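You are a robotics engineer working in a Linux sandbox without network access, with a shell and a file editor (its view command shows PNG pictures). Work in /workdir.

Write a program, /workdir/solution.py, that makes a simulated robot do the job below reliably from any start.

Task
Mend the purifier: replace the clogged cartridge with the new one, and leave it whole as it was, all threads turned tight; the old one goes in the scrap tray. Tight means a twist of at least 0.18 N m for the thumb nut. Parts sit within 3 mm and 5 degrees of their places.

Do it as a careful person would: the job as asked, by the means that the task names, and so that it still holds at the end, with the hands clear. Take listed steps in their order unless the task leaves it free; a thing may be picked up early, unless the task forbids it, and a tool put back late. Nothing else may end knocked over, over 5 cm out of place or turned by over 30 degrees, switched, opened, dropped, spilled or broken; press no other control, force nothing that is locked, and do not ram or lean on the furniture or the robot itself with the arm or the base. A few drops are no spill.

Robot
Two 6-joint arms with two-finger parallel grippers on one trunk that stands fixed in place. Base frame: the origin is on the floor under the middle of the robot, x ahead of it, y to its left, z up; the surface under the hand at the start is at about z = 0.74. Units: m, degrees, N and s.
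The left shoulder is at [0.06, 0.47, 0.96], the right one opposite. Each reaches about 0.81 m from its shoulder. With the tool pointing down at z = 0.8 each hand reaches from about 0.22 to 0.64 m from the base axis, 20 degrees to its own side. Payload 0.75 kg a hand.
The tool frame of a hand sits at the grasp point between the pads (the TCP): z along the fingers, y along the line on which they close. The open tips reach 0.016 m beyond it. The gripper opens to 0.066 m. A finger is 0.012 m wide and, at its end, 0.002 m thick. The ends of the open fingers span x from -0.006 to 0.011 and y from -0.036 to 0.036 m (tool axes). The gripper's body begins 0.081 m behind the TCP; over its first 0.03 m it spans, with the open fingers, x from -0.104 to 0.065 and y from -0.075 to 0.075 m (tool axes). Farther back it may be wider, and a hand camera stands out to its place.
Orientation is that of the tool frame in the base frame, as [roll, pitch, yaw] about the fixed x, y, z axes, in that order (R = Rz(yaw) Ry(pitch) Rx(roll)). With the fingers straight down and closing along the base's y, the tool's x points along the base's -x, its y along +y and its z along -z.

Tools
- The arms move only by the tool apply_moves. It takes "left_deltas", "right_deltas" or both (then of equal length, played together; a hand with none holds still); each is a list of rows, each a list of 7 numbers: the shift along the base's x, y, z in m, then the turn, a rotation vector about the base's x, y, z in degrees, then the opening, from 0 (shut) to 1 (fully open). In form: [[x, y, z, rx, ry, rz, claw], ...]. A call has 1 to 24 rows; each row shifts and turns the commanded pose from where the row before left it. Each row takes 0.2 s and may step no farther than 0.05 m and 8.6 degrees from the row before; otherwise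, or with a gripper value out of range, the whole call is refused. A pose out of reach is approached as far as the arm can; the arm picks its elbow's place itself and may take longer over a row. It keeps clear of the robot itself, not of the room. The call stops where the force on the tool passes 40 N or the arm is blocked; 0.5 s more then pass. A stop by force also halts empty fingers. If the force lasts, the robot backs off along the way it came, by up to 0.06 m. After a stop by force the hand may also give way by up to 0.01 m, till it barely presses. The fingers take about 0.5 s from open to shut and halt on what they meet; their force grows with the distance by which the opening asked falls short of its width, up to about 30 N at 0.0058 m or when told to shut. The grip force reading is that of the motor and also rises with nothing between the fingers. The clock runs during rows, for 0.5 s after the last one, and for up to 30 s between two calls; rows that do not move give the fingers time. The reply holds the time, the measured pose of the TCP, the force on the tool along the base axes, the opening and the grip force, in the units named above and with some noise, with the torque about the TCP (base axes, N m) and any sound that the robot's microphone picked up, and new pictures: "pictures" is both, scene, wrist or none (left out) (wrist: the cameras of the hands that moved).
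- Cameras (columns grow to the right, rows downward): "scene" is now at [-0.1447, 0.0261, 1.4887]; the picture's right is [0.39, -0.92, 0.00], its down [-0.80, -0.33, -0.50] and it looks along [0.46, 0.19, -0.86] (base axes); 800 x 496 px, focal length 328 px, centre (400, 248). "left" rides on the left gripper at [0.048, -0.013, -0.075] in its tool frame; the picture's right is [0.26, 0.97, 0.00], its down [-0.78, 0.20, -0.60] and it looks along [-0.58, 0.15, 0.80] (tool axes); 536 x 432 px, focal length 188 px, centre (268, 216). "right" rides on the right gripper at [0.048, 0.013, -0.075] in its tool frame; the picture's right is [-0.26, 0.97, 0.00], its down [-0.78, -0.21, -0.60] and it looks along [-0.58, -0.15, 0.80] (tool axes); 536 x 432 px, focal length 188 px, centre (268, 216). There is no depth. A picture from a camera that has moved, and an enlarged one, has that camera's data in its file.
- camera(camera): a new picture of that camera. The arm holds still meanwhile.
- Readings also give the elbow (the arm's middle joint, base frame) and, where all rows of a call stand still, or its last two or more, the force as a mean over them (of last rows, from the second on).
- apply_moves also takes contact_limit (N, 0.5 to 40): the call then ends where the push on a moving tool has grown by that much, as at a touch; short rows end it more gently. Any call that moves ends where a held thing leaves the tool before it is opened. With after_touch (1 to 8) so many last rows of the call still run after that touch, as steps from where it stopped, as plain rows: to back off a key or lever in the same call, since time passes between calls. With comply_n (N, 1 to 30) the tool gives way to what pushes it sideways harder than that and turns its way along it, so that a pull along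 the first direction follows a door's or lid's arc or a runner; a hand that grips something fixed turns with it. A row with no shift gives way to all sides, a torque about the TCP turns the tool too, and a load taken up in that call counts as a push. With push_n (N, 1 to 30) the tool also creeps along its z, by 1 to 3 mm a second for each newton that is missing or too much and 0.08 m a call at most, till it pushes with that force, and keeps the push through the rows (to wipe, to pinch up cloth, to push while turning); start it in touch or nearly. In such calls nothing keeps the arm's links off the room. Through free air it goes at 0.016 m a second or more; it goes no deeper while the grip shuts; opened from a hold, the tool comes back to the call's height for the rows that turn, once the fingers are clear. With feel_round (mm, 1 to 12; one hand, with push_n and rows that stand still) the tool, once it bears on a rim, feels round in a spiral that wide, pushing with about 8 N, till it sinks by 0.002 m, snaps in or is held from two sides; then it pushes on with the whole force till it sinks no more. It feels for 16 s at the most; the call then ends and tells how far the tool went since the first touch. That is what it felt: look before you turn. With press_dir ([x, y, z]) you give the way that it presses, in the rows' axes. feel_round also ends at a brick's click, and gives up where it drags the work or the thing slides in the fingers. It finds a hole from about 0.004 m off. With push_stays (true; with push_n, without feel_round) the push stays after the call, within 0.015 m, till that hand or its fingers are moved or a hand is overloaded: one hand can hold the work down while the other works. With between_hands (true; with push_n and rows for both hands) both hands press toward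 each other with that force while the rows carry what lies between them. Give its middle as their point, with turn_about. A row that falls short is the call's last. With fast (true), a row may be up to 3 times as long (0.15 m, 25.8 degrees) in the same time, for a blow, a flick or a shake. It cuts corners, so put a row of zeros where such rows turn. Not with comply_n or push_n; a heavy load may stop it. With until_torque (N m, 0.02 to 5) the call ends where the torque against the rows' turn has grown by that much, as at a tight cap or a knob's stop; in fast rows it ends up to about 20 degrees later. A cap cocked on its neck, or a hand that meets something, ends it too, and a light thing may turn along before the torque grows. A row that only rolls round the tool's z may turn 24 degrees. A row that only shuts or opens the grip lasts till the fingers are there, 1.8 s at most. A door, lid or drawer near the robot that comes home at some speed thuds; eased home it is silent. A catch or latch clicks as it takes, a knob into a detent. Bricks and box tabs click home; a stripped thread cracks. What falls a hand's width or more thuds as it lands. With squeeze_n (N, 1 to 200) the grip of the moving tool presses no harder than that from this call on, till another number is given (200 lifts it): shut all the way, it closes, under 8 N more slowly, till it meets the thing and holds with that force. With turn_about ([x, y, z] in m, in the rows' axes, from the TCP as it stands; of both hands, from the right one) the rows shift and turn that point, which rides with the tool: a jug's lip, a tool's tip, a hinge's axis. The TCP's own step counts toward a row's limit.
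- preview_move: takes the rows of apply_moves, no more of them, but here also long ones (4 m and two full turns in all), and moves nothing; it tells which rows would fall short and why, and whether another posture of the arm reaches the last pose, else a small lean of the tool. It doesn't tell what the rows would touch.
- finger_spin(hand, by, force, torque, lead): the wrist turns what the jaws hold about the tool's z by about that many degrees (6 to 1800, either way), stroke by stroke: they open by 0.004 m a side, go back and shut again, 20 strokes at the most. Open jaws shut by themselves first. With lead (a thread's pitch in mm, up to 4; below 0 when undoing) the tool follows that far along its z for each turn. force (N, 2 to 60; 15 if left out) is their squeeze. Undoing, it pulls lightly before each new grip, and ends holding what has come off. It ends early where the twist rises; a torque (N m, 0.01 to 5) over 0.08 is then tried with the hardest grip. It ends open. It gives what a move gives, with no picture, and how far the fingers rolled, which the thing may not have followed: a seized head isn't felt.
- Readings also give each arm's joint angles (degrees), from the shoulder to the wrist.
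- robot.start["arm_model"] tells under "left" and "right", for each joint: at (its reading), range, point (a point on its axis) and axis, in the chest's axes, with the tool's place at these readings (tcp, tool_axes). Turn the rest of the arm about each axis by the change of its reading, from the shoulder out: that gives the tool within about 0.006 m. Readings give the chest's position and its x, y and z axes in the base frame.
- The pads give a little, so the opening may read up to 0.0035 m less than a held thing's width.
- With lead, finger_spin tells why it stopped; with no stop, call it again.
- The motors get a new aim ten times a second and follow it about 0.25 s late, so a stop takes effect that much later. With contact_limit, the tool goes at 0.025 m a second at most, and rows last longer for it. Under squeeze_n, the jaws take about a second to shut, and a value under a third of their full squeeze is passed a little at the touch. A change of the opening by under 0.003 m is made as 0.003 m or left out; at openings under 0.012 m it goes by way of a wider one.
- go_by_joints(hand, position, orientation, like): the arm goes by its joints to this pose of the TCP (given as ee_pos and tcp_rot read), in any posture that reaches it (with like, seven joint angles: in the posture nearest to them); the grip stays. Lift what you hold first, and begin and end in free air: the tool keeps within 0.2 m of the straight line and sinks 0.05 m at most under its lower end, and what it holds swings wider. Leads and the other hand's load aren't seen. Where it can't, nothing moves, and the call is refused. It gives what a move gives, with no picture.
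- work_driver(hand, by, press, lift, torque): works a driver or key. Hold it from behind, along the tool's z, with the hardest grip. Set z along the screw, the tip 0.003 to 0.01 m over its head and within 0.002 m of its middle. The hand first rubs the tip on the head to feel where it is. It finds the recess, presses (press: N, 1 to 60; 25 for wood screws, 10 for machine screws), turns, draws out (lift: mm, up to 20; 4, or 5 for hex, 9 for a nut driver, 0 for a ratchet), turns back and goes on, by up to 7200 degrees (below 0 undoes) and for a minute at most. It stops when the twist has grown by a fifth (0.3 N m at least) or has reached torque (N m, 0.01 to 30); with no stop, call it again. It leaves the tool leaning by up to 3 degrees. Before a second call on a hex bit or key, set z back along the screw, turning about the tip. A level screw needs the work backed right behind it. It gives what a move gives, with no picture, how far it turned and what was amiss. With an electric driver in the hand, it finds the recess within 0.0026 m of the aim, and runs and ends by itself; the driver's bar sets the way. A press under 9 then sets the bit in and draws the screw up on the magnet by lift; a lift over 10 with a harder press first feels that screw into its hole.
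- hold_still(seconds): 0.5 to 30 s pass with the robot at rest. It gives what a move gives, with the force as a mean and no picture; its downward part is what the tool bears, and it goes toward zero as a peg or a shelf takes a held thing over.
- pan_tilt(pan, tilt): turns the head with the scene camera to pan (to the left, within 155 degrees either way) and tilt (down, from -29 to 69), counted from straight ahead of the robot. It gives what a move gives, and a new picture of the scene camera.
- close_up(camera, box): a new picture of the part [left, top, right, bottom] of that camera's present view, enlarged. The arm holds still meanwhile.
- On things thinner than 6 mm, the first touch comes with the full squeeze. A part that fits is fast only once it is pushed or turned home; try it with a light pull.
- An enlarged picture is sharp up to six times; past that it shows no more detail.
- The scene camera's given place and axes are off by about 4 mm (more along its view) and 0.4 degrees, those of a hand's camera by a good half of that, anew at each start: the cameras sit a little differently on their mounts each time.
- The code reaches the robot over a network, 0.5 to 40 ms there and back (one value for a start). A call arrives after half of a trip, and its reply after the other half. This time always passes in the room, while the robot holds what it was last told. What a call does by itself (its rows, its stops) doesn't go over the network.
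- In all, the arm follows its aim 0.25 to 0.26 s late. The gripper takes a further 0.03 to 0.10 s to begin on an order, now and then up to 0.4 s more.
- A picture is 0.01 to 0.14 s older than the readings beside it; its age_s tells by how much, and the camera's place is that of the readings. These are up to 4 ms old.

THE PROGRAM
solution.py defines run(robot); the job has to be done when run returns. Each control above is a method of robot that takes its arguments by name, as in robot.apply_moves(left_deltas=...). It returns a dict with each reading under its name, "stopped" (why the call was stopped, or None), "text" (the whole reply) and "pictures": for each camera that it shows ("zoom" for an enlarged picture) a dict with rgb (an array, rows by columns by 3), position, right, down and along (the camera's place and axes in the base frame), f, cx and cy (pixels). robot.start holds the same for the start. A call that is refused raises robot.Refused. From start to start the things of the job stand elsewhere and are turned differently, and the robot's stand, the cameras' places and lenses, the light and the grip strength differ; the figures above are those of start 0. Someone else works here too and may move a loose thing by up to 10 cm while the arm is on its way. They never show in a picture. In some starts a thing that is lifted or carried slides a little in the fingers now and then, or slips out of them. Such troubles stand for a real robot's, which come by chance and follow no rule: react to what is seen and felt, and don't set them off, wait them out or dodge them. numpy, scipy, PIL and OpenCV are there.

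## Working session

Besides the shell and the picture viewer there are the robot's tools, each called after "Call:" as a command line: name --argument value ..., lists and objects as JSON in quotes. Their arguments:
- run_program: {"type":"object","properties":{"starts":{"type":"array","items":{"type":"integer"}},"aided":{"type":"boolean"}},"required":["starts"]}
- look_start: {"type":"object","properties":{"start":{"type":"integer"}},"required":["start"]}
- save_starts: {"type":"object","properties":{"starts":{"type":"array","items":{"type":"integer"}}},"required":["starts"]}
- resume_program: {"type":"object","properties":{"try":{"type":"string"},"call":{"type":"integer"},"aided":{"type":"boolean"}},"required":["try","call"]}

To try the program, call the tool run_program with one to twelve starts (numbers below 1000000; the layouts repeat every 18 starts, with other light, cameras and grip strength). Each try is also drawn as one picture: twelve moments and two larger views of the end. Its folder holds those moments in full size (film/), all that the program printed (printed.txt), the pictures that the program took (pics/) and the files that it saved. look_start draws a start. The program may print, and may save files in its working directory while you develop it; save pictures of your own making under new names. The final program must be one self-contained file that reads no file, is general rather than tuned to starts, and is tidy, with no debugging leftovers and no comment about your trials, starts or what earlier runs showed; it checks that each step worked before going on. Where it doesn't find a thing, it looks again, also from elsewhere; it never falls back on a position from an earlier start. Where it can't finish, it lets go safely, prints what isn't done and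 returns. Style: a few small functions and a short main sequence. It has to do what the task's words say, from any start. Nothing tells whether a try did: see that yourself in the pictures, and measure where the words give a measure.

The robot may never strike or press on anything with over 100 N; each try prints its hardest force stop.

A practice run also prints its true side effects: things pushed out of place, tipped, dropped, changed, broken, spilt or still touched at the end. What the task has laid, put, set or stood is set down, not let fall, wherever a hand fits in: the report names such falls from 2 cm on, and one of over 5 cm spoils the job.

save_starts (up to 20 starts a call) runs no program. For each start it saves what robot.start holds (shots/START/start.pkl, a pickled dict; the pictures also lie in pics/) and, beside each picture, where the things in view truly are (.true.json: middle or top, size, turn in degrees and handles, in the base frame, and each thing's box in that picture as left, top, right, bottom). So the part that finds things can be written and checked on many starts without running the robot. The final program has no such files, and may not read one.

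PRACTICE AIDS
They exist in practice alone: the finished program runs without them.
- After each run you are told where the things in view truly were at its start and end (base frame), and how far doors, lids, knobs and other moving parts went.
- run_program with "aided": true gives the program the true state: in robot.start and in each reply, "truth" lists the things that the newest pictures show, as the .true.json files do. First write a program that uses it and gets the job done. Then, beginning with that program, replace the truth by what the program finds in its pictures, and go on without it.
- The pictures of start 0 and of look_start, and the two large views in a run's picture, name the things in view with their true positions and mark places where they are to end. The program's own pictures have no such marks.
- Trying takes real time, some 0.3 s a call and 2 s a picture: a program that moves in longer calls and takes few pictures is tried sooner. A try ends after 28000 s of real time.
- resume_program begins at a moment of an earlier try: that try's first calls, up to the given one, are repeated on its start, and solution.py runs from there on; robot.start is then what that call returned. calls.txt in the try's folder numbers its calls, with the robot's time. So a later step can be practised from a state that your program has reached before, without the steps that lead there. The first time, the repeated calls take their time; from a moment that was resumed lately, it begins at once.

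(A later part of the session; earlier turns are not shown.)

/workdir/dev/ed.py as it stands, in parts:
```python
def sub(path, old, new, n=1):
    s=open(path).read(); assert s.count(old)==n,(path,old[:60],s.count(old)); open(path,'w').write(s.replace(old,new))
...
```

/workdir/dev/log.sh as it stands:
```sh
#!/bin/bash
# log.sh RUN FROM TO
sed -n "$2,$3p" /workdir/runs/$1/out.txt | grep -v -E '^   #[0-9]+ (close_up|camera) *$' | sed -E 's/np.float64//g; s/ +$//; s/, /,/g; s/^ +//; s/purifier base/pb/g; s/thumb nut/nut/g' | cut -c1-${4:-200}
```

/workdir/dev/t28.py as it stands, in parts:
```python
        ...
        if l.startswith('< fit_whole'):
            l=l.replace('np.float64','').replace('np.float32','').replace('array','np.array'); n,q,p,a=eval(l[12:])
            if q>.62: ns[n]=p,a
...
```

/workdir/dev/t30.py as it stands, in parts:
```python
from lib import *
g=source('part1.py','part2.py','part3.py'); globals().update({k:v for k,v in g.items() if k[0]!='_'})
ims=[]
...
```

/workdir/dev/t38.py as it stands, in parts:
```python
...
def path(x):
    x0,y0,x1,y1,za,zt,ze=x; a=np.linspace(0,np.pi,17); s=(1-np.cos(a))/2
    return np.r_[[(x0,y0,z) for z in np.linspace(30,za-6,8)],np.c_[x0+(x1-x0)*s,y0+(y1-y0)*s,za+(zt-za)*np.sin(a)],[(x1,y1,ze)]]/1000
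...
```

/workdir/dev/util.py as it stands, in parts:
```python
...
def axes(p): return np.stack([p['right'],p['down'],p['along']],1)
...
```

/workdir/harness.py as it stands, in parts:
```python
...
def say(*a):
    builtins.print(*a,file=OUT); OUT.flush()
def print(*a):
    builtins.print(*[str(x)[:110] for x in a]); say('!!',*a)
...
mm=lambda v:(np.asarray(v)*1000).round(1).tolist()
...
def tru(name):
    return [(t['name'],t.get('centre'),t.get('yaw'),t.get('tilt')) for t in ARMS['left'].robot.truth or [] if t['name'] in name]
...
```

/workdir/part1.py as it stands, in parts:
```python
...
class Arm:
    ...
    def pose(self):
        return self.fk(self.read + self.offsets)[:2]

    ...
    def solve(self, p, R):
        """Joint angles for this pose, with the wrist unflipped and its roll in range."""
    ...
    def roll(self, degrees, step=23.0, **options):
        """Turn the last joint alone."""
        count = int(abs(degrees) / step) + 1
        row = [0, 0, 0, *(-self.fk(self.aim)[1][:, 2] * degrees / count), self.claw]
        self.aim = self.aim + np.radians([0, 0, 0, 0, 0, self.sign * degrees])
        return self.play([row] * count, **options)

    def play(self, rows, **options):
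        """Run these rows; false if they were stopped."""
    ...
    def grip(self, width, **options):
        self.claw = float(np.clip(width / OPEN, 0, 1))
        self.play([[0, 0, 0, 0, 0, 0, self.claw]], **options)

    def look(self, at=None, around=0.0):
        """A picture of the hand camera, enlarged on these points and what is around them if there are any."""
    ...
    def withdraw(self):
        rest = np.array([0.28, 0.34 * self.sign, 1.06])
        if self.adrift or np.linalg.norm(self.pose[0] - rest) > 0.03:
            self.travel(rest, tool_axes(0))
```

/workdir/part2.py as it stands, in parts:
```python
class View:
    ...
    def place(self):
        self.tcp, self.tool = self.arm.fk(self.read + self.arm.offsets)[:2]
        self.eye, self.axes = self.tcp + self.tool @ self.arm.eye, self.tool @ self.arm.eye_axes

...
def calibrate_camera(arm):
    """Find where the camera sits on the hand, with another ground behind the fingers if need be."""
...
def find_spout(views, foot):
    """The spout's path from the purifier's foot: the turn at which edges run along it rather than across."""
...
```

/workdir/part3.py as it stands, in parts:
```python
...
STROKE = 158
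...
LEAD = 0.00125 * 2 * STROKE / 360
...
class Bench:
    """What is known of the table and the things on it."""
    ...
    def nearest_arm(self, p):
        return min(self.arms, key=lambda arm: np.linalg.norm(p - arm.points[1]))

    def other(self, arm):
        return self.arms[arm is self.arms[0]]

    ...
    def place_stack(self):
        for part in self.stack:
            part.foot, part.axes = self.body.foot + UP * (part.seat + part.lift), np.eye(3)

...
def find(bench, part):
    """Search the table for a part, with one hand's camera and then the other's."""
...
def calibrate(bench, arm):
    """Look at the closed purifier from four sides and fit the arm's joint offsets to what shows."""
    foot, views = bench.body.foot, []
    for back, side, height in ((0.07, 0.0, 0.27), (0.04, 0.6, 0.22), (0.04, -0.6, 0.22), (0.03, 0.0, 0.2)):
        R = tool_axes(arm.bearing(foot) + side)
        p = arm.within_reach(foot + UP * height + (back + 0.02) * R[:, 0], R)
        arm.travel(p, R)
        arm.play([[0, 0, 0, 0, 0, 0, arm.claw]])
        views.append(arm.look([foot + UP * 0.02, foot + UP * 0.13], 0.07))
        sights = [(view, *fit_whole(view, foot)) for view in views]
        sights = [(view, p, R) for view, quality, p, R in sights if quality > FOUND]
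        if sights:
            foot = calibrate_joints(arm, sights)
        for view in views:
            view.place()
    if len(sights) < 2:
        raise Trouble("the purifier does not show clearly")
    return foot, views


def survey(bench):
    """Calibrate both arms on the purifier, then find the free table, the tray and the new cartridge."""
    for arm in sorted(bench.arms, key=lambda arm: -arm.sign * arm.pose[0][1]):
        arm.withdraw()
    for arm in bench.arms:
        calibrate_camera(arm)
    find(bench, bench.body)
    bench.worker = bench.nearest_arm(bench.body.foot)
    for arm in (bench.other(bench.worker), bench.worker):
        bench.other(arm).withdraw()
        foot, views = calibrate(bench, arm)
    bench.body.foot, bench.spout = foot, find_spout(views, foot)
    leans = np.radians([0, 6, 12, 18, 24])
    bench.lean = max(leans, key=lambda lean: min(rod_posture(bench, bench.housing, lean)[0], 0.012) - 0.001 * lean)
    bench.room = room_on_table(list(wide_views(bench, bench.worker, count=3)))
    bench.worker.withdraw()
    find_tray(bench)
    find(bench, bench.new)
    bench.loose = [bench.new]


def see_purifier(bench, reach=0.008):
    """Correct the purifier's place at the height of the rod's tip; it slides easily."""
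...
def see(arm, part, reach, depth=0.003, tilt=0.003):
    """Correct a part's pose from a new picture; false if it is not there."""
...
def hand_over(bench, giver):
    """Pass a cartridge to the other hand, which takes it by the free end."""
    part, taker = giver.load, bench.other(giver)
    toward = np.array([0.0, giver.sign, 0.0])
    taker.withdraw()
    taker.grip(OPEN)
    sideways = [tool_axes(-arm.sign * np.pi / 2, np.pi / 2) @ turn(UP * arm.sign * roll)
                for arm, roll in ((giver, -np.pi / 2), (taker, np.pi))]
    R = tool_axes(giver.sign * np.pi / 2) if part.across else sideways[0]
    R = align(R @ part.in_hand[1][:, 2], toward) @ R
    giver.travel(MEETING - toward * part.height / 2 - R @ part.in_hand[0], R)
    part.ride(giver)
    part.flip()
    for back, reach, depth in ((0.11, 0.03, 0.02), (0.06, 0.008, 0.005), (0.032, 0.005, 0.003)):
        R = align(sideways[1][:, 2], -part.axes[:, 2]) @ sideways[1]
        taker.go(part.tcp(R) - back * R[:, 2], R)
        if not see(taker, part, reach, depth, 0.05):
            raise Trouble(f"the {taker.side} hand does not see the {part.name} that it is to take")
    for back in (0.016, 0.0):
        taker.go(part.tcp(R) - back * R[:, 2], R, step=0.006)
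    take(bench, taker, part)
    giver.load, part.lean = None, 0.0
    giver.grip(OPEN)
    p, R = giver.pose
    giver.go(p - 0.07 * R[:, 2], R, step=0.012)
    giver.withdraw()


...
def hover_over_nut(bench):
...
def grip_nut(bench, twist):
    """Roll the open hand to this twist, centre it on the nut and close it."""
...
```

View /workdir/pics/a.png

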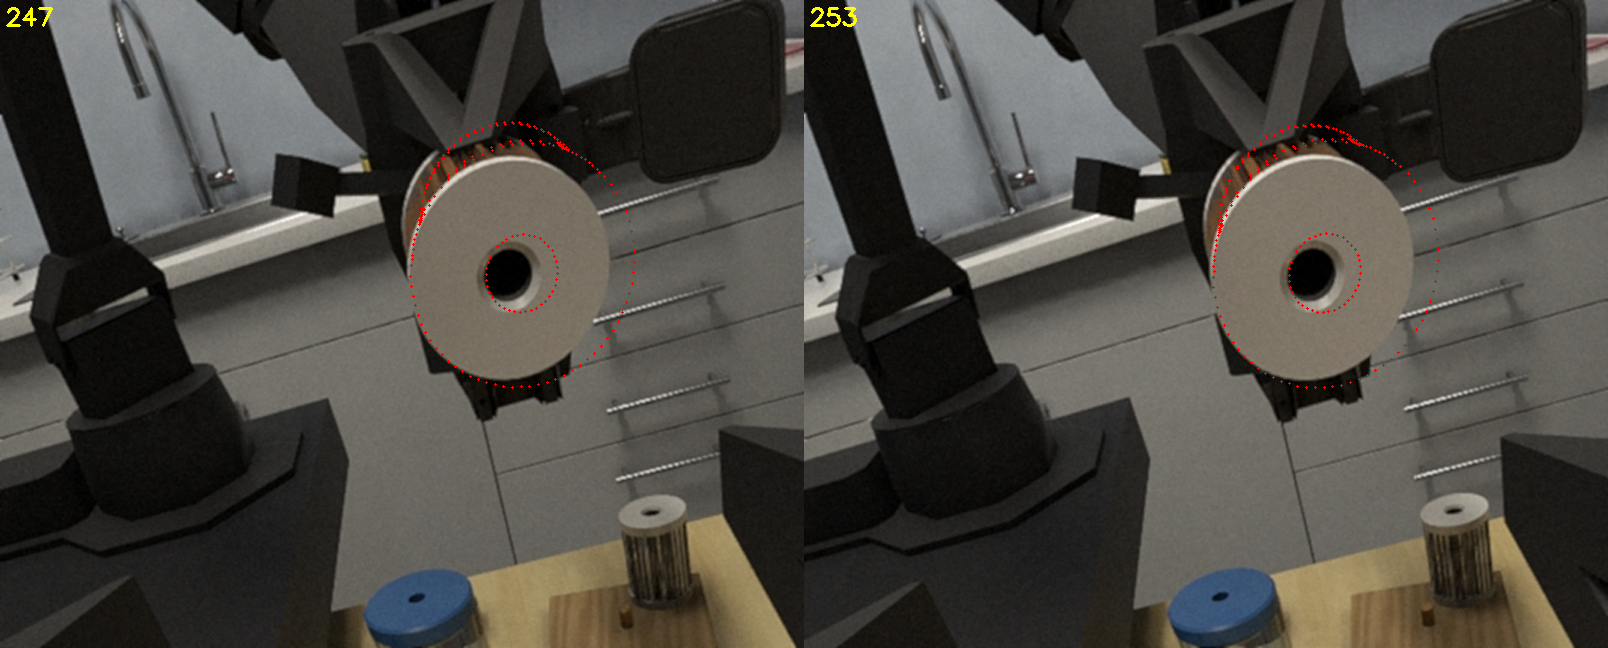

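```bash
cd /workdir && cat dev/ed.py && python - <<'EOF'
import sys; sys.path.insert(0,'dev')
from ed import *
sub('part3.py','''def survey(bench):''','''def reconcile(arms, feet):
    """Turn each arm's reckoning about its first joint till both put the purifier at the same place."""
    levers = np.array([np.cross(arm.axes[0], foot - arm.points[0]) for arm, foot in zip(arms, feet)])
    turns = np.linalg.solve(levers[:, :2].T * [1, -1], (feet[1] - feet[0])[:2])
    for arm, angle in zip(arms, turns):
        arm.offsets[0] += angle
    return feet[1] + levers[1] * turns[1]


def survey(bench):''')
sub('part3.py','''    for arm in (bench.other(bench.worker), bench.worker):
        bench.other(arm).withdraw()
        foot, views = calibrate(bench, arm)
    bench.body.foot, bench.spout = foot, find_spout(views, foot)
''','''    arms = bench.other(bench.worker), bench.worker
    feet, views = zip(*(calibrate(bench, arm) for arm in arms))
    bench.spout = find_spout(views[1], feet[1])
    bench.body.foot = reconcile(arms, feet)
''')
sub('part3.py','''    foot, views = bench.body.foot, []
''','''    foot, views = bench.body.foot, []
    bench.other(arm).withdraw()
''')
sub('part3.py','((0.11, 0.03, 0.02), (0.06, 0.008, 0.005)','((0.11, 0.04, 0.03), (0.06, 0.008, 0.005)')
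EOF
cat > dev/exp_nut.py <<'EOF'


def _exp(robot):
    bench = Bench(robot)
    for arm in sorted(bench.arms, key=lambda arm: -arm.sign * arm.pose[0][1]):
        arm.withdraw()
    for arm in bench.arms:
        calibrate_camera(arm)
    find(bench, bench.body)
    arm = bench.worker = bench.nearest_arm(bench.body.foot)
    bench.body.foot = calibrate(bench, arm)[0]
    nut = bench.nut
    bench.place_stack()
    hover_over_nut(bench)
    rows = []
    for twist in (-150, -75, 0, 75, 150):
        arm.roll(twist - arm.twist)
        see_purifier(bench)
        a = bench.body.foot.copy()
        see(arm, nut, 0.004)
        rows.append((arm.pose[1], a, nut.foot.copy()))
    A = np.concatenate([np.c_[np.eye(2), R[:2, :2]] for R, _, _ in rows])
    es = []
    for k in (1, 2):
        b = np.concatenate([r[k][:2] for r in rows]); x = np.linalg.lstsq(A, b, rcond=None)[0]
        say('ECC', k, mm(x), 'res', mm(A @ x - b)); es.append(x[2:])
    def base():
        t = [t for t in robot.truth if t['name'] == 'purifier base']
        return np.r_[np.array(t[0]['centre'][:2]) * 1000, t[0]['yaw']] if t else np.zeros(3)
    def block(tag, count, press=0.0, squeeze=200):
        for sign in (1, -1):
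            for k in range(count + (tag == 'first') * (sign == 1)):
                grip_nut(bench, -sign * STROKE)
                b0 = base(); p, R = arm.pose
                if squeeze < 200: arm.grip(0, squeeze_n=squeeze)
                if press: arm.play([[0, 0, -press, 0, 0, 0, 0]]); f = arm.support
                arm.roll(sign * 2 * STROKE, step=15)
                moved = arm.pose[0] - p; f = arm.support
                if press: arm.play([[0, 0, press, 0, 0, 0, 0]])
                nut.lift += sign * LEAD
                arm.grip(nut.opening, squeeze_n=200)
                arm.look()
                say('STROKE', tag, sign, (base() - b0).round().tolist(), mm(moved), f, tru(('thumb nut',)))
    block('first', 2)
    block('press', 3, 0.009)
    block('light', 3, 0.0, 4)
    arm.eye = arm.eye - np.r_[es[0], 0]
    block('ecc', 3)
_run = _exp
EOF
cat part1.py part2.py part3.py harness.py dev/exp_nut.py > solution.py; python -c "import ast;ast.parse(open('solution.py').read())"
```

```text
def sub(path, old, new, n=1):
    s=open(path).read(); assert s.count(old)==n,(path,old[:60],s.count(old)); open(path,'w').write(s.replace(old,new))
def cut(path, start, end, new):
    s=open(path).read(); a=s.index(start); b=s.index(end,a) if end else len(s); open(path,'w').write(s[:a]+new+s[b:])
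```

Call:
run_program --starts '[134,121,124,137,109,115,119,127]' --aided true

```text
start 134: the program ran to its end; ended at 380 s after 317 calls; force stops 0; side effects: none; picture: runs/015_start134/film.png
truly, at the start (base frame, m): purifier base middle [0.424, 0.094, 0.811], turned -24.0 degrees; carbon block middle [0.417, 0.097, 0.849], turned -24.0 degrees; clear housing middle [0.417, 0.097, 0.812], turned -24.0 degrees; housing lid middle [0.417, 0.097, 0.864], turned -24.0 degrees; new cartridge middle [0.403, 0.359, 0.759], turned 173.0 degrees; thumb nut middle [0.417, 0.097, 0.879], turned -24.0 degrees; clogged cartridge middle [0.417, 0.097, 0.8], turned -24.0 degrees; filter scrap top [0.339, -0.302, 0.744], turned -83.0 degrees; parts board middle [0.373, 0.253, 0.752], turned -90.0 degrees; leaflet middle [0.545, -0.222, 0.873], turned -88.0 degrees; scrap tray middle [0.339, -0.302, 0.755], turned -83.0 degrees
truly, at the end (base frame, m): purifier base middle [0.402, 0.09, 0.811], turned -45.0 degrees; centring ring middle [0.397, 0.095, 0.766], turned -45.0 degrees; centring ring middle [0.397, 0.095, 0.834], turned -46.0 degrees; carbon block middle [0.398, 0.095, 0.849], turned -47.0 degrees; clear housing middle [0.397, 0.095, 0.812], turned -45.0 degrees; housing lid middle [0.397, 0.095, 0.864], turned -45.0 degrees; new cartridge middle [0.403, 0.359, 0.759], turned 173.0 degrees; thumb nut middle [0.397, 0.095, 0.882], turned -41.0 degrees; clogged cartridge middle [0.397, 0.095, 0.8], turned -45.0 degrees; filter scrap top [0.339, -0.302, 0.744], turned -83.0 degrees; parts board middle [0.373, 0.253, 0.752], turned -90.0 degrees; scrap tray middle [0.339, -0.302, 0.755], turned -83.0 degrees; leaflet middle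 [0.545, -0.222, 0.873], turned -88.0 degrees; blue towel middle [0.789, 0.182, 0.77], its own corners [[0.863, 0.287, 0.754], [0.781, 0.2, 0.741], [0.786, 0.036, 0.741], [0.717, 0.216, 0.741]], 15% lying open

start 121: the program ran to its end; ended at 358 s after 305 calls; force stops 0; side effects: none; picture: runs/015_start121/film.png
truly, at the start (base frame, m): purifier base middle [0.316, 0.005, 0.811], turned -58.0 degrees; centring ring middle [0.312, 0.011, 0.766], turned -58.0 degrees; centring ring middle [0.312, 0.011, 0.834], turned -58.0 degrees; carbon block middle [0.312, 0.011, 0.849], turned -58.0 degrees; clear housing middle [0.312, 0.011, 0.812], turned -58.0 degrees; housing lid middle [0.312, 0.011, 0.864], turned -58.0 degrees; new cartridge middle [0.393, 0.24, 0.78], turned 104.0 degrees; thumb nut middle [0.312, 0.011, 0.879], turned -58.0 degrees; clogged cartridge middle [0.312, 0.011, 0.8], turned -58.0 degrees; filter scrap top [0.408, -0.315, 0.744], turned -84.0 degrees; leaflet middle [0.587, -0.181, 0.873], turned -91.0 degrees; scrap tray middle [0.408, -0.315, 0.755], turned -84.0 degrees; parts board middle [0.421, 0.227, 0.752], turned -97.0 degrees
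truly, at the end (base frame, m): purifier base middle [0.299, 0.004, 0.811], turned -70.0 degrees; centring ring middle [0.297, 0.011, 0.766], turned -70.0 degrees; centring ring middle [0.297, 0.011, 0.834], turned -70.0 degrees; carbon block middle [0.297, 0.011, 0.849], turned -70.0 degrees; clear housing middle [0.297, 0.011, 0.812], turned -71.0 degrees; housing lid middle [0.297, 0.011, 0.864], turned -90.0 degrees; new cartridge middle [0.393, 0.24, 0.78], turned 104.0 degrees; thumb nut middle [0.297, 0.011, 0.88], turned -20.0 degrees; clogged cartridge middle [0.297, 0.011, 0.8], turned -70.0 degrees; filter scrap top [0.408, -0.315, 0.744], turned -84.0 degrees; parts board middle [0.421, 0.227, 0.752], turned -97.0 degrees; scrap tray middle [0.408, -0.315, 0.755], turned -84.0 degrees; leaflet middle [0.587, -0.181, 0.873], turned -91.0 degrees

start 124: the program ran to its end; ended at 364 s after 293 calls; force stops 0; side effects: none; picture: runs/015_start124/film.png
truly, at the start (base frame, m): purifier base middle [0.355, 0.131, 0.811], turned -43.0 degrees; centring ring middle [0.349, 0.136, 0.766], turned -43.0 degrees; centring ring middle [0.349, 0.136, 0.834], turned -43.0 degrees; carbon block middle [0.349, 0.136, 0.849], turned -43.0 degrees; clear housing middle [0.349, 0.136, 0.812], turned -43.0 degrees; housing lid middle [0.349, 0.136, 0.864], turned -43.0 degrees; new cartridge middle [0.393, 0.423, 0.76], turned 4.0 degrees; thumb nut middle [0.349, 0.136, 0.879], turned -43.0 degrees; clogged cartridge middle [0.349, 0.136, 0.8], turned -43.0 degrees; filter scrap top [0.347, -0.172, 0.744], turned -62.0 degrees; scrap tray middle [0.347, -0.172, 0.755], turned -62.0 degrees; parts board middle [0.417, 0.319, 0.752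], turned -90.0 degrees; leaflet middle [0.623, -0.151, 0.873], turned -89.0 degrees
truly, at the end (base frame, m): purifier base middle [0.339, 0.133, 0.811], turned -59.0 degrees; centring ring middle [0.335, 0.139, 0.766], turned -59.0 degrees; centring ring middle [0.335, 0.139, 0.834], turned -59.0 degrees; carbon block middle [0.335, 0.139, 0.849], turned -59.0 degrees; clear housing middle [0.334, 0.138, 0.812], turned -59.0 degrees; housing lid middle [0.335, 0.139, 0.864], turned -59.0 degrees; new cartridge middle [0.393, 0.423, 0.76], turned 4.0 degrees; thumb nut middle [0.335, 0.139, 0.881], turned -72.0 degrees; clogged cartridge middle [0.335, 0.139, 0.8], turned -59.0 degrees; filter scrap top [0.347, -0.172, 0.744], turned -62.0 degrees; parts board middle [0.417, 0.319, 0.752], turned -90.0 degrees; scrap tray middle [0.347, -0.172, 0.755], turned -62.0 degrees; leaflet middle [0.623, -0.151, 0.873], turned -89.0 degrees

start 137: the program ran to its end; ended at 353 s after 303 calls; force stops 0; side effects: none; picture: runs/015_start137/film.png
truly, at the start (base frame, m): purifier base middle [0.354, 0.022, 0.811], turned -75.0 degrees; centring ring middle [0.352, 0.029, 0.766], turned -75.0 degrees; centring ring middle [0.352, 0.029, 0.834], turned -75.0 degrees; carbon block middle [0.352, 0.029, 0.849], turned -75.0 degrees; clear housing middle [0.352, 0.029, 0.812], turned -75.0 degrees; housing lid middle [0.352, 0.029, 0.864], turned -75.0 degrees; new cartridge middle [0.4, 0.278, 0.78], turned -64.0 degrees; thumb nut middle [0.352, 0.029, 0.879], turned -75.0 degrees; clogged cartridge middle [0.352, 0.029, 0.8], turned -75.0 degrees; filter scrap top [0.341, -0.286, 0.744], turned -102.0 degrees; parts board middle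 [0.372, 0.25, 0.752], turned -98.0 degrees; leaflet middle [0.552, -0.209, 0.873], turned -91.0 degrees; scrap tray middle [0.341, -0.286, 0.755], turned -102.0 degrees
truly, at the end (base frame, m): purifier base middle [0.349, 0.018, 0.811], turned -73.0 degrees; centring ring middle [0.347, 0.026, 0.766], turned -73.0 degrees; centring ring middle [0.347, 0.026, 0.834], turned -76.0 degrees; carbon block middle [0.347, 0.026, 0.849], turned -76.0 degrees; clear housing middle [0.348, 0.026, 0.812], turned -75.0 degrees; housing lid middle [0.347, 0.026, 0.864], turned -104.0 degrees; new cartridge middle [0.4, 0.278, 0.78], turned -64.0 degrees; thumb nut middle [0.347, 0.025, 0.88], turned -22.0 degrees; clogged cartridge middle [0.347, 0.026, 0.8], turned -73.0 degrees; filter scrap top [0.341, -0.286, 0.744], turned -102.0 degrees; parts board middle [0.372, 0.25, 0.752], turned -98.0 degrees; leaflet middle [0.552, -0.209, 0.873], turned -91.0 degrees; scrap tray middle [0.341, -0.286, 0.755], turned -102.0 degrees

start 109: the program ran to its end; ended at 366 s after 298 calls; force stops 0; side effects: none; picture: runs/015_start109/film.png
truly, at the start (base frame, m): purifier base middle [0.352, 0.033, 0.811], turned -126.0 degrees; centring ring middle [0.356, 0.039, 0.766], turned -126.0 degrees; centring ring middle [0.356, 0.039, 0.834], turned -126.0 degrees; carbon block middle [0.356, 0.039, 0.849], turned -126.0 degrees; clear housing middle [0.356, 0.039, 0.812], turned -126.0 degrees; housing lid middle [0.356, 0.039, 0.864], turned -126.0 degrees; new cartridge middle [0.416, 0.297, 0.759], turned 4.0 degrees; thumb nut middle [0.356, 0.039, 0.879], turned -126.0 degrees; clogged cartridge middle [0.356, 0.039, 0.8], turned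 -126.0 degrees; filter scrap top [0.379, -0.326, 0.744], turned -71.0 degrees; scrap tray middle [0.379, -0.326, 0.755], turned -71.0 degrees; leaflet middle [0.623, -0.235, 0.873], turned -94.0 degrees; parts board middle [0.407, 0.195, 0.752], turned -91.0 degrees
truly, at the end (base frame, m): purifier base middle [0.337, 0.039, 0.811], turned -144.0 degrees; centring ring middle [0.343, 0.044, 0.766], turned -144.0 degrees; centring ring middle [0.343, 0.044, 0.834], turned -144.0 degrees; carbon block middle [0.343, 0.044, 0.849], turned -144.0 degrees; clear housing middle [0.343, 0.044, 0.812], turned -144.0 degrees; housing lid middle [0.342, 0.044, 0.864], turned -144.0 degrees; new cartridge middle [0.416, 0.297, 0.759], turned 4.0 degrees; thumb nut middle [0.343, 0.044, 0.881], turned -52.0 degrees; clogged cartridge middle [0.343, 0.044, 0.8], turned -144.0 degrees; filter scrap top [0.379, -0.326, 0.744], turned -71.0 degrees; parts board middle [0.407, 0.195, 0.752], turned -91.0 degrees; scrap tray middle [0.379, -0.326, 0.755], turned -71.0 degrees; leaflet middle [0.623, -0.235, 0.873], turned -94.0 degrees

start 115: the program ran to its end; ended at 352 s after 296 calls; force stops 0; side effects: none; picture: runs/015_start115/film.png
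truly, at the start (base frame, m): purifier base middle [0.398, 0.077, 0.811], turned -118.0 degrees; centring ring middle [0.401, 0.084, 0.766], turned -118.0 degrees; centring ring middle [0.401, 0.084, 0.834], turned -118.0 degrees; carbon block middle [0.401, 0.084, 0.849], turned -118.0 degrees; clear housing middle [0.401, 0.084, 0.812], turned -118.0 degrees; housing lid middle [0.401, 0.084, 0.864], turned -118.0 degrees; new cartridge middle [0.453, 0.271, 0.78], turned 61.0 degrees; thumb nut middle [0.401, 0.084, 0.879], turned -118.0 degrees; clogged cartridge middle [0.401, 0.084, 0.8], turned -118.0 degrees; filter scrap top [0.459, -0.314, 0.744], turned -91.0 degrees; scrap tray middle [0.459, -0.314, 0.755], turned -91.0 degrees; parts board middle [0.485, 0.251, 0.752], turned -79.0 degrees; leaflet middle [0.646, -0.208, 0.873], turned -92.0 degrees
truly, at the end (base frame, m): purifier base middle [0.399, 0.078, 0.811], turned -121.0 degrees; centring ring middle [0.402, 0.084, 0.766], turned -120.0 degrees; centring ring middle [0.402, 0.084, 0.834], turned -120.0 degrees; carbon block middle [0.402, 0.084, 0.849], turned -120.0 degrees; clear housing middle [0.402, 0.084, 0.812], turned -121.0 degrees; housing lid middle [0.402, 0.084, 0.864], turned -119.0 degrees; new cartridge middle [0.453, 0.271, 0.78], turned 61.0 degrees; thumb nut middle [0.403, 0.084, 0.881], turned -161.0 degrees; clogged cartridge middle [0.402, 0.084, 0.8], turned -120.0 degrees; filter scrap top [0.459, -0.314, 0.744], turned -91.0 degrees; parts board middle [0.485, 0.251, 0.752], turned -79.0 degrees; scrap tray middle [0.459, -0.314, 0.755], turned -91.0 degrees; leaflet middle [0.646, -0.208, 0.873], turned -92.0 degrees

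start 119: the program ran to its end; ended at 427 s after 366 calls; force stops 0; side effects: none; picture: runs/015_start119/film.png
truly, at the start (base frame, m): purifier base middle [0.354, 0.022, 0.811], turned -75.0 degrees; carbon block middle [0.352, 0.029, 0.849], turned -75.0 degrees; clear housing middle [0.352, 0.029, 0.812], turned -75.0 degrees; housing lid middle [0.352, 0.029, 0.864], turned -75.0 degrees; new cartridge middle [0.4, 0.278, 0.78], turned -64.0 degrees; thumb nut middle [0.352, 0.029, 0.879], turned -75.0 degrees; clogged cartridge middle [0.352, 0.029, 0.8], turned -75.0 degrees; filter scrap top [0.341, -0.286, 0.744], turned -102.0 degrees; leaflet middle [0.552, -0.209, 0.873], turned -91.0 degrees; parts board middle [0.372, 0.25, 0.752], turned -98.0 degrees; scrap tray middle [0.341, -0.286, 0.755], turned -102.0 degrees
truly, at the end (base frame, m): purifier base middle [0.342, 0.009, 0.811], turned -61.0 degrees; centring ring middle [0.339, 0.016, 0.766], turned -60.0 degrees; centring ring middle [0.339, 0.016, 0.834], turned -61.0 degrees; carbon block middle [0.339, 0.017, 0.849], turned -62.0 degrees; clear housing middle [0.338, 0.016, 0.812], turned -62.0 degrees; housing lid middle [0.339, 0.016, 0.864], turned -36.0 degrees; new cartridge middle [0.4, 0.278, 0.78], turned -64.0 degrees; thumb nut middle [0.339, 0.016, 0.879], turned -80.0 degrees; clogged cartridge middle [0.339, 0.016, 0.8], turned -60.0 degrees; filter scrap top [0.341, -0.286, 0.744], turned -102.0 degrees; parts board middle [0.372, 0.25, 0.752], turned -98.0 degrees; leaflet middle [0.552, -0.209, 0.873], turned -91.0 degrees; scrap tray middle [0.341, -0.286, 0.755], turned -102.0 degrees

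start 127: the program ran to its end; ended at 369 s after 304 calls; force stops 0; side effects: none; picture: runs/015_start127/film.png
truly, at the start (base frame, m): purifier base middle [0.352, 0.033, 0.811], turned -126.0 degrees; centring ring middle [0.356, 0.039, 0.766], turned -126.0 degrees; centring ring middle [0.356, 0.039, 0.834], turned -126.0 degrees; carbon block middle [0.356, 0.039, 0.849], turned -126.0 degrees; clear housing middle [0.356, 0.039, 0.812], turned -126.0 degrees; housing lid middle [0.356, 0.039, 0.864], turned -126.0 degrees; new cartridge middle [0.416, 0.297, 0.759], turned 4.0 degrees; thumb nut middle [0.356, 0.039, 0.879], turned -126.0 degrees; clogged cartridge middle [0.356, 0.039, 0.8], turned -126.0 degrees; filter scrap top [0.379, -0.326, 0.744], turned -71.0 degrees; parts board middle [0.407, 0.195, 0.752], turned -91.0 degrees; scrap tray middle [0.379, -0.326, 0.755], turned -71.0 degrees; leaflet middle [0.623, -0.235, 0.873], turned -94.0 degrees
truly, at the end (base frame, m): purifier base middle [0.359, 0.034, 0.811], turned -138.0 degrees; centring ring middle [0.366, 0.039, 0.766], turned -139.0 degrees; carbon block middle [0.365, 0.039, 0.849], turned -139.0 degrees; clear housing middle [0.365, 0.039, 0.812], turned -175.0 degrees; housing lid middle [0.365, 0.039, 0.864], turned 152.0 degrees; new cartridge middle [0.416, 0.297, 0.759], turned 4.0 degrees; thumb nut middle [0.365, 0.039, 0.881], turned -180.0 degrees; clogged cartridge middle [0.366, 0.039, 0.8], turned -139.0 degrees; filter scrap top [0.379, -0.326, 0.744], turned -71.0 degrees; parts board middle [0.407, 0.195, 0.752], turned -91.0 degrees; scrap tray middle [0.379, -0.326, 0.755], turned -71.0 degrees; leaflet middle [0.623,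 -0.235, 0.873], turned -94.0 degrees
```

```bash
cd /workdir; for r in runs/015_*; do echo "== $r"; grep ECC $r/out.txt | sed -E 's/, /,/g'; grep STROKE $r/out.txt | python -c "
import sys,re
rows={}
for l in sys.stdin:
    m=re.match(r'STROKE (\w+) (\S+) (\[.*?\]) (\[.*?\]) (\S+) (.*)',l)
    rows.setdefault(m[1],[]).append(f\"{int(eval(m[3])[2])}/{m[5]}\")
print(*[k+': '+' '.join(v) for k,v in rows.items()],sep='\n')"; done
```

```text
== runs/015_start109
ECC 1 [351.7,40.0,-0.5,-0.7] res [-0.2,0.2,0.2,0.1,0.1,-0.1,-0.0,0.0,-0.0,-0.2]
ECC 2 [351.4,39.9,-0.8,-0.5] res [-0.6,-0.1,0.3,1.0,0.2,-0.5,0.4,0.1,-0.3,-0.5]
first: 0/-0.6 0/3.5 0/0.7 -8/1.4 -6/-4.1
press: 0/13.2 0/13.5 0/10.7 0/8.4 0/9.6 0/8.5
light: 0/2.4 0/0.1 0/1.7 0/-0.1 0/0.4 0/-2.1
ecc: 0/8.3 2/3.9 0/0.1 0/2.5 0/1.8 -6/-4.8
== runs/015_start115
ECC 1 [397.3,73.9,-0.9,0.9] res [0.1,-0.6,-0.5,0.1,-0.2,0.4,0.7,0.1,-0.0,-0.1]
ECC 2 [397.0,74.3,-0.5,0.7] res [0.0,-0.0,-0.3,-0.3,-0.2,0.4,0.3,0.2,0.2,-0.3]
first: 0/0.0 0/4.9 0/0.4 0/-1.2 0/-0.1
press: 0/6.9 0/11.5 0/10.7 0/8.2 0/7.6 0/4.4
light: 0/1.8 0/-0.2 0/1.3 0/-0.3 0/-0.2 0/-0.2
ecc: 0/2.6 0/0.1 0/6.8 -2/-0.2 0/0.2 0/1.0
== runs/015_start119
ECC 1 [341.1,22.8,1.9,-0.2] res [0.2,-0.0,-0.0,-0.0,0.1,-0.1,-0.1,-0.1,-0.1,0.2]
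ECC 2 [340.7,22.6,1.6,-0.2] res [-0.4,-0.2,0.4,0.8,0.1,-0.5,0.2,-0.2,-0.3,-0.0]
first: 0/-0.1 0/0.3 3/-0.2 0/-0.5 -2/-0.2
press: 6/0.5 0/0.8 0/1.4 0/8.4 1/-0.6 0/1.2
light: 0/2.4 0/0.9 0/0.4 0/1.4 0/0.8 -1/3.2
ecc: 3/0.0 1/0.0 5/-0.1 0/-0.3 0/-3.7 0/0.1
== runs/015_start121
ECC 1 [322.0,9.1,0.9,0.7] res [-0.0,0.0,0.1,-0.0,-0.2,-0.1,0.1,0.1,0.0,-0.0]
ECC 2 [321.8,9.0,0.9,0.7] res [0.5,-0.3,-0.1,-0.2,-0.4,0.1,0.3,0.1,-0.2,0.3]
first: 0/2.2 0/1.6 0/2.8 0/2.7 -1/-0.5
press: 0/-0.1 -5/2.7 -4/0.3 3/0.1 0/0.0 0/6.0
light: 0/-3.5 0/5.3 0/0.0 -2/3.6 0/-0.1 0/-0.5
ecc: 3/0.5 0/3.3 0/-0.7 -2/-3.6 -3/-5.5 0/-2.3
== runs/015_start124
ECC 1 [345.8,129.6,-1.2,-0.3] res [0.0,-0.1,0.1,0.0,-0.1,-0.0,0.1,-0.0,-0.1,0.1]
ECC 2 [345.5,129.8,-1.1,-0.4] res [-0.3,0.2,-0.2,0.3,0.3,-0.1,0.0,0.2,0.1,-0.6]
first: 0/0.2 0/6.3 0/8.1 -5/7.4 -6/0.2
press: 0/15.4 0/15.0 0/9.8 0/10.4 0/12.4 0/11.3
light: 0/1.5 0/0.4 0/1.1 0/0.1 0/1.2 0/-0.1
ecc: 0/-0.1 0/5.6 0/6.8 -1/-0.7 0/-0.8 -4/2.5
== runs/015_start127
ECC 1 [351.5,41.7,1.4,-0.1] res [0.1,-0.0,-0.2,-0.0,0.0,0.0,0.0,0.2,0.1,-0.2]
ECC 2 [351.8,41.3,1.0,-0.1] res [-0.2,-0.2,-0.3,-1.0,-1.2,1.5,1.3,0.1,0.3,-0.4]
first: 0/-2.3 0/0.1 0/6.3 -7/-1.7 0/0.3
press: 0/4.5 0/10.5 0/-0.1 0/2.6 -4/-1.0 0/7.8
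light: 0/-0.5 0/0.2 0/2.4 0/-0.1 0/0.3 0/-0.9
ecc: 0/-3.9 0/0.4 0/0.9 0/5.6 -1/0.4 0/-0.2
== runs/015_start134
ECC 1 [424.0,90.2,-1.0,-1.1] res [0.0,-0.2,-0.0,-0.0,-0.2,0.1,0.2,0.0,0.0,0.1]
ECC 2 [423.4,90.5,-1.1,-1.0] res [1.5,0.3,-0.9,-0.9,-0.1,0.1,-0.2,0.6,-0.3,0.0]
first: 0/1.0 -1/1.4 -2/-0.6 -9/0.8 -2/-0.4
press: 0/13.1 0/10.5 0/12.4 0/8.7 0/12.5 0/11.3
light: 0/-0.9 0/0.3 0/0.4 0/-0.3 0/-2.2 0/0.1
ecc: 0/4.4 0/0.3 0/2.1 -5/-0.5 0/-1.9 -1/6.7
== runs/015_start137
ECC 1 [340.5,23.2,1.7,-0.6] res [0.1,-0.1,0.1,0.1,-0.1,-0.1,-0.0,-0.1,-0.1,0.2]
ECC 2 [340.2,23.3,1.6,-0.5] res [-0.4,0.1,-0.1,-0.1,-0.2,0.3,0.4,0.4,0.4,-0.7]
first: 3/3.0 3/0.6 0/4.1 0/0.8 0/-0.5
press: 0/10.9 0/12.1 0/9.5 0/1.6 0/13.4 0/0.8
light: 0/-1.5 0/0.6 0/-0.2 0/-0.2 0/0.6 0/-0.6
ecc: 0/-1.7 0/0.2 0/-0.7 0/-0.4 -3/-0.8 0/-1.7
```

```bash
cd /workdir && for r in 014_start134 014_start121 014_start124 014_start137 014_start127 012_start115 012_start109; do echo "== $r $(grep '^< calibrate_camera' runs/$r/out.txt | head -1 | cut -c19-50)"; grep -E '^< see_held' runs/$r/out.txt | sed -E 's/np.float64//g; s/< see_held \(\[([^]]*)\].*/[\1]/; s/ //g' | tr '\n' ' '; echo; done; for r in 134 121 127 119; do grep 'STROKE light\|STROKE press' runs/015_start$r/out.txt | tail -7| sed -E "s/.*STROKE (\w+) (\S+).*nut', \[[^,]*, [^,]*, ([^]]*)\], ([^,]*),.*/\1\2:\3,\4/" | tr '\n' ' '; echo; done; grep -n -B12 -m2 'STROKE light' runs/015_start134/out.txt | cut -c1-190 | tail -14
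```

```text
== 014_start134  [-0.6, 0.2, 0.9]
[5.5,1.5,56.9] [2.5,0.5,19.8] [5.1,-0.7,102.1] [5.2,0.1,19.8] [5.4,0.2,18.8] [2.1,-0.9,53.7] [0.4,0.3,54.1] [0.5,0.3,54.2] [4.7,0.1,20.9] [1.8,0.3,21.4] [3.6,0.2,106.5] [2.2,0.4,22.6] [2.5,0.3,22.3] 
== 014_start121  [1.9, -0.9, -0.9]
[-10.7,0.3,22.8] [3.3,-0.6,103.4] [4.5,0.2,21.0] [2.3,0.1,17.8] [1.8,-0.2,55.6] [3.7,0.1,55.6] [3.8,0.1,55.6] [3.0,0.1,19.8] [3.1,0.1,19.7] [3.7,0.3,21.7] [3.7,0.3,21.7] [3.1,-0.0,103.7] [-0.2,0.3,19.8] 
== 014_start124  [-2.1, -0.1, 2.0]
[2.9,0.7,56.1] [2.8,0.4,25.8] [2.5,-0.9,104.4] [3.9,0.2,20.4] [4.8,0.0,18.7] [3.2,-0.8,53.5] [3.3,-0.2,59.6] [3.3,-0.1,59.5] [3.4,-0.1,59.5] [3.4,-0.2,59.5] [3.4,-0.2,59.6] [2.7,0.1,19.8] [2.6,0.1,21.9] [2.6,0.1,21.9] [3.1,0.3,105.1] [1.4,0.3,21.7] [1.2,0.4,21.7] 
== 014_start137  [5.6, -1.1, -1.0]
[-1.4,0.6,23.2] [1.1,-0.3,101.6] [3.0,0.2,20.2] [3.9,0.1,16.8] [2.7,0.9,55.6] 
== 014_start127  [4.7, 1.1, -1.8]
[1.4,0.6,56.1] [-3.0,0.5,21.8] [2.4,-0.6,103.9] [2.7,0.2,21.3] [1.5,0.1,16.1] [-0.7,-1.1,55.6] [5.5,0.6,55.6] [2.6,0.2,19.3] [0.5,0.3,19.9] [5.2,0.4,106.1] [-0.1,0.5,20.0] [0.1,0.4,19.5] [0.0,0.5,19.0] 
== 012_start115  (np.float64(0.8655784720391461)
[-1.0,0.6,17.4] [2.0,-0.4,103.5] [5.5,0.2,20.4] [5.8,0.0,18.2] [2.2,-0.2,54.5] [2.8,0.3,55.4] [2.3,0.1,21.0] [2.3,0.1,21.0] [2.3,0.1,21.0] [4.1,0.3,22.4] [2.2,0.1,102.4] [0.5,0.4,19.9] 
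== 012_start109  (np.float64(0.6582875431475989)
[2.1,0.0,55.8] [0.4,0.1,19.7] [4.0,-0.1,102.7] [3.6,-0.2,19.7] [3.6,-0.4,17.3] [2.8,-1.0,54.8] [3.4,-0.4,55.5] [0.6,-0.1,19.9] [0.4,-0.0,20.5] [0.2,0.0,21.0] [3.5,-0.2,22.3] [2.1,-0.0,103.9] [2.4,-0.1,18.5] 
press-1:0.881,-10.0 light1:0.882,-55.0 light1:0.883,-116.0 light1:0.884,-177.0 light-1:0.883,-121.0 light-1:0.882,45.0 light-1:0.882,-40.0 
press-1:0.88,-180.0 light1:0.881,-82.0 light1:0.881,0.0 light1:0.882,-41.0 light-1:0.882,-145.0 light-1:0.881,-84.0 light-1:0.88,-22.0 
press-1:0.881,-170.0 light1:0.882,145.0 light1:0.883,99.0 light1:0.883,-147.0 light-1:0.882,-108.0 light-1:0.881,-47.0 light-1:0.881,-179.0 
press-1:0.879,-91.0 light1:0.879,-91.0 light1:0.879,-91.0 light1:0.879,-91.0 light-1:0.879,-91.0 light-1:0.879,-91.0 light-1:0.879,-93.0 
--
279-   #184 close_up 
280-      fit@184 q=0.62 moved=[-1.2, -0.2, -0.8] at=[408.1, 90.1, 134.9] axis=[-0.1, 0.1, 1000.0]
281-   #185 t=215.2 l p=[411.2, 90.0, 156.8] F=[0.4, 0.0, 0.2] Mz=0.01 j4=67.6 j7=-159.2 w=0.0429     
282-   #186 t=216.1 l p=[408.5, 90.8, 156.3] F=[0.9, 0.5, -0.3] Mz=0.01 j4=67.8 j7=-159.1 w=0.0429     
283-   #187 t=217.0 l p=[408.7, 90.5, 156.5] F=[-2.2, 2.1, -0.8] Mz=0.03 j4=67.7 j7=-159.4 w=0.0429     
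284-   #188 t=217.9 l p=[408.8, 90.4, 156.7] F=[-1.7, 2.3, -0.9] Mz=0.06 j4=67.7 j7=-159.4 w=0.0429     
285-   #189 t=218.9 l p=[408.0, 88.6, 157.0] F=[-3.7, 2.0, 0.9] Mz=0.02 j4=67.5 j7=-159.4 w=0.027     
286-< grip_nut ([-1.4, -1.6, -0.8], 1.9, [('purifier base', [0.409, 0.09, 0.811], -39.0, 0), ('thumb nut', [0.403, 0.095, 0.882], -56.0, 0)])
287-   #190 t=219.6 l p=[408.0, 88.6, 156.9] F=[-1.2, 0.7, -0.2] Mz=0.04 j4=67.6 j7=-159.4 w=0.0275 {'squeeze_n': 4}    
288-   #191 t=224.7 l p=[410.0, 88.0, 158.0] F=[-0.4, -0.2, 0.3] Mz=0.0 j4=67.5 j7=156.3 w=0.027     
289-   #192 t=225.6 l p=[410.2, 88.2, 157.9] F=[1.4, -0.7, -0.4] Mz=0.03 j4=67.5 j7=156.8 w=0.0429 {'squeeze_n': 200}    
290-   #193 camera 
291:STROKE light 1 [0.0, 0.0, 0.0] [2.0, -0.6, 0.9] 0.3 [('thumb nut', [0.403, 0.095, 0.883], -116.0, 0)]
```

```bash
cd /workdir && N=$(grep -n 'ECC 2' runs/015_start119/out.txt | cut -d: -f1); dev/log.sh 015_start119 $N $((N+52)) 190; grep -E '^< calibrate' runs/015_start119/out.txt
```

```text
ECC 2 [340.7,22.6,1.6,-0.2] res [-0.4,-0.2,0.4,0.8,0.1,-0.5,0.2,-0.2,-0.3,-0.0]
> grip_nut
#44 t=45.4 l p=[340.0,25.4,150.7] F=[0.6,-1.7,0.3] Mz=0.02 j4=64.1 j7=-157.5 w=0.043
fit@45 q=0.78 moved=[1.2,0.6,0.5] at=[342.8,21.4,0.7] axis=[-7.3,-3.4,1000.0]
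fit@46 q=0.62 moved=[-0.3,-0.3,-0.1] at=[341.5,20.6,132.6] axis=[-0.1,0.2,1000.0]
#47 t=47.0 l p=[342.2,21.6,155.5] F=[-2.5,4.7,-0.4] Mz=-0.03 j4=61.4 j7=-160.8 w=0.043
#48 t=47.9 l p=[342.6,19.7,155.7] F=[-2.4,2.9,0.4] Mz=-0.01 j4=61.4 j7=-160.8 w=0.043
#49 t=48.8 l p=[341.4,20.7,155.6] F=[-2.2,2.9,-0.3] Mz=0.01 j4=61.4 j7=-160.6 w=0.043
#50 t=50.2 l p=[340.5,19.9,155.4] F=[0.6,-2.1,4.4] Mz=0.01 j4=61.4 j7=-160.6 w=0.026
< grip_nut ([-1.3,-1.0,0.3],-0.1,[('pb',[0.353,0.021,0.811],-77.0,0),('nut',[0.351,0.028,0.879],-81.0,0)])
#51 t=55.1 l p=[339.1,18.9,156.2] F=[-3.0,4.1,-0.1] Mz=-0.04 j4=61.0 j7=154.5 w=0.0262
#52 t=56.4 l p=[339.8,19.5,156.1] F=[-1.4,2.3,1.0] Mz=0.0 j4=60.9 j7=154.6 w=0.0433 {'squeeze_n': 200}
STROKE first 1 [0.0,0.0,0.0] [-1.4,-1.0,0.9] -0.1 [('nut',[0.351,0.028,0.881],-127.0,0)]
> grip_nut
#54 t=59.8 l p=[340.5,19.5,154.1] F=[-0.2,1.1,-0.8] Mz=0.02 j4=61.2 j7=-157.0 w=0.0433
fit@55 q=0.79 moved=[1.1,0.4,0.1] at=[342.9,21.3,0.8] axis=[-7.3,-3.0,1000.0]
fit@56 q=0.60 moved=[-0.3,-0.1,-0.3] at=[341.6,20.8,133.5] axis=[-0.0,-0.0,1000.0]
#57 t=61.2 l p=[339.9,20.7,152.9] F=[4.1,-8.5,-0.4] Mz=0.02 j4=61.9 j7=-160.6 w=0.0433
#58 t=62.2 l p=[340.5,20.2,153.0] F=[5.1,-7.3,-0.7] Mz=0.05 j4=61.9 j7=-160.7 w=0.0433
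#59 t=63.1 l p=[340.8,20.5,152.5] F=[4.8,-7.2,-0.8] Mz=0.01 j4=62.1 j7=-160.7 w=0.0433
#60 t=64.0 l p=[341.8,21.7,151.9] F=[3.8,-7.2,-0.6] Mz=0.03 j4=62.4 j7=-160.8 w=0.0433
#61 t=64.9 l p=[340.3,20.5,152.1] F=[4.4,-8.0,0.2] Mz=-0.04 j4=62.4 j7=-161.0 w=0.0267
< grip_nut ([-1.6,-0.5,-4.0],0.9,[('pb',[0.353,0.021,0.811],-77.0,0),('nut',[0.351,0.028,0.881],-128.0,0)])
#62 t=69.8 l p=[339.1,19.0,153.4] F=[1.9,-8.0,0.3] Mz=-0.04 j4=62.4 j7=154.5 w=0.0265
#63 t=70.7 l p=[342.3,22.1,153.2] F=[1.7,-2.3,-0.4] Mz=0.0 j4=62.5 j7=155.3 w=0.0435 {'squeeze_n': 200}
STROKE first 1 [0.0,-1.0,0.0] [-1.3,-1.5,1.3] 0.3 [('nut',[0.351,0.028,0.882],-175.0,0)]
> grip_nut
#65 t=74.3 l p=[342.9,23.0,155.2] F=[0.1,-1.0,-1.1] Mz=-0.01 j4=62.2 j7=-157.6 w=0.0435
fit@66 q=0.80 moved=[0.9,0.2,-0.3] at=[342.8,21.2,0.5] axis=[-6.0,0.5,1000.0]
fit@67 q=0.64 moved=[-0.7,-0.3,-0.5] at=[341.4,20.9,133.9] axis=[-0.3,0.1,1000.0]
#68 t=75.8 l p=[343.2,21.3,161.4] F=[-1.6,2.4,-1.2] Mz=0.0 j4=61.1 j7=-160.5 w=0.0435
#69 t=76.8 l p=[343.2,21.2,161.7] F=[1.7,-1.6,-1.4] Mz=0.0 j4=61.1 j7=-160.5 w=0.0435
#70 t=77.8 l p=[342.5,21.8,162.6] F=[-1.5,3.5,-1.4] Mz=0.02 j4=60.9 j7=-160.6 w=0.0435
#71 t=78.7 l p=[342.0,21.2,162.6] F=[-1.2,2.3,-1.9] Mz=0.02 j4=60.9 j7=-160.6 w=0.0435
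#72 t=79.6 l p=[340.3,19.6,162.7] F=[0.8,-1.7,-0.3] Mz=0.01 j4=60.9 j7=-160.6 w=0.0262
< grip_nut ([-1.7,-1.6,6.0],1.7,[('pb',[0.353,0.02,0.811],-77.0,0),('nut',[0.351,0.028,0.882],-175.0,0)])
#73 t=84.5 l p=[337.0,16.9,163.8] F=[0.7,-3.3,-0.2] Mz=-0.05 j4=60.8 j7=154.7 w=0.0262
#74 t=85.4 l p=[340.9,20.3,164.1] F=[-0.9,1.0,-1.2] Mz=0.01 j4=60.8 j7=154.9 w=0.0433 {'squeeze_n': 200}
STROKE first 1 [-1.0,-2.0,3.0] [-3.3,-2.7,1.1] -0.2 [('nut',[0.35,0.025,0.883],140.0,0)]
> grip_nut
#76 t=86.3 l p=[341.4,19.4,163.8] F=[2.1,-3.3,0.3] Mz=0.02 j4=60.8 j7=158.1 w=0.0433
fit@77 q=0.77 moved=[-1.8,-3.8,0.1] at=[340.3,17.4,0.5] axis=[-5.4,5.5,1000.0]
< calibrate_camera [3.7, 0.8, -3.8]
< calibrate_camera [0.8, -2.4, 1.5]
< calibrate (array([0.3403, 0.0247, 0.7393]), array([-0.0143, -0.6302,  0.632 ,  3.0532,  1.3179,  2.6057]))
```

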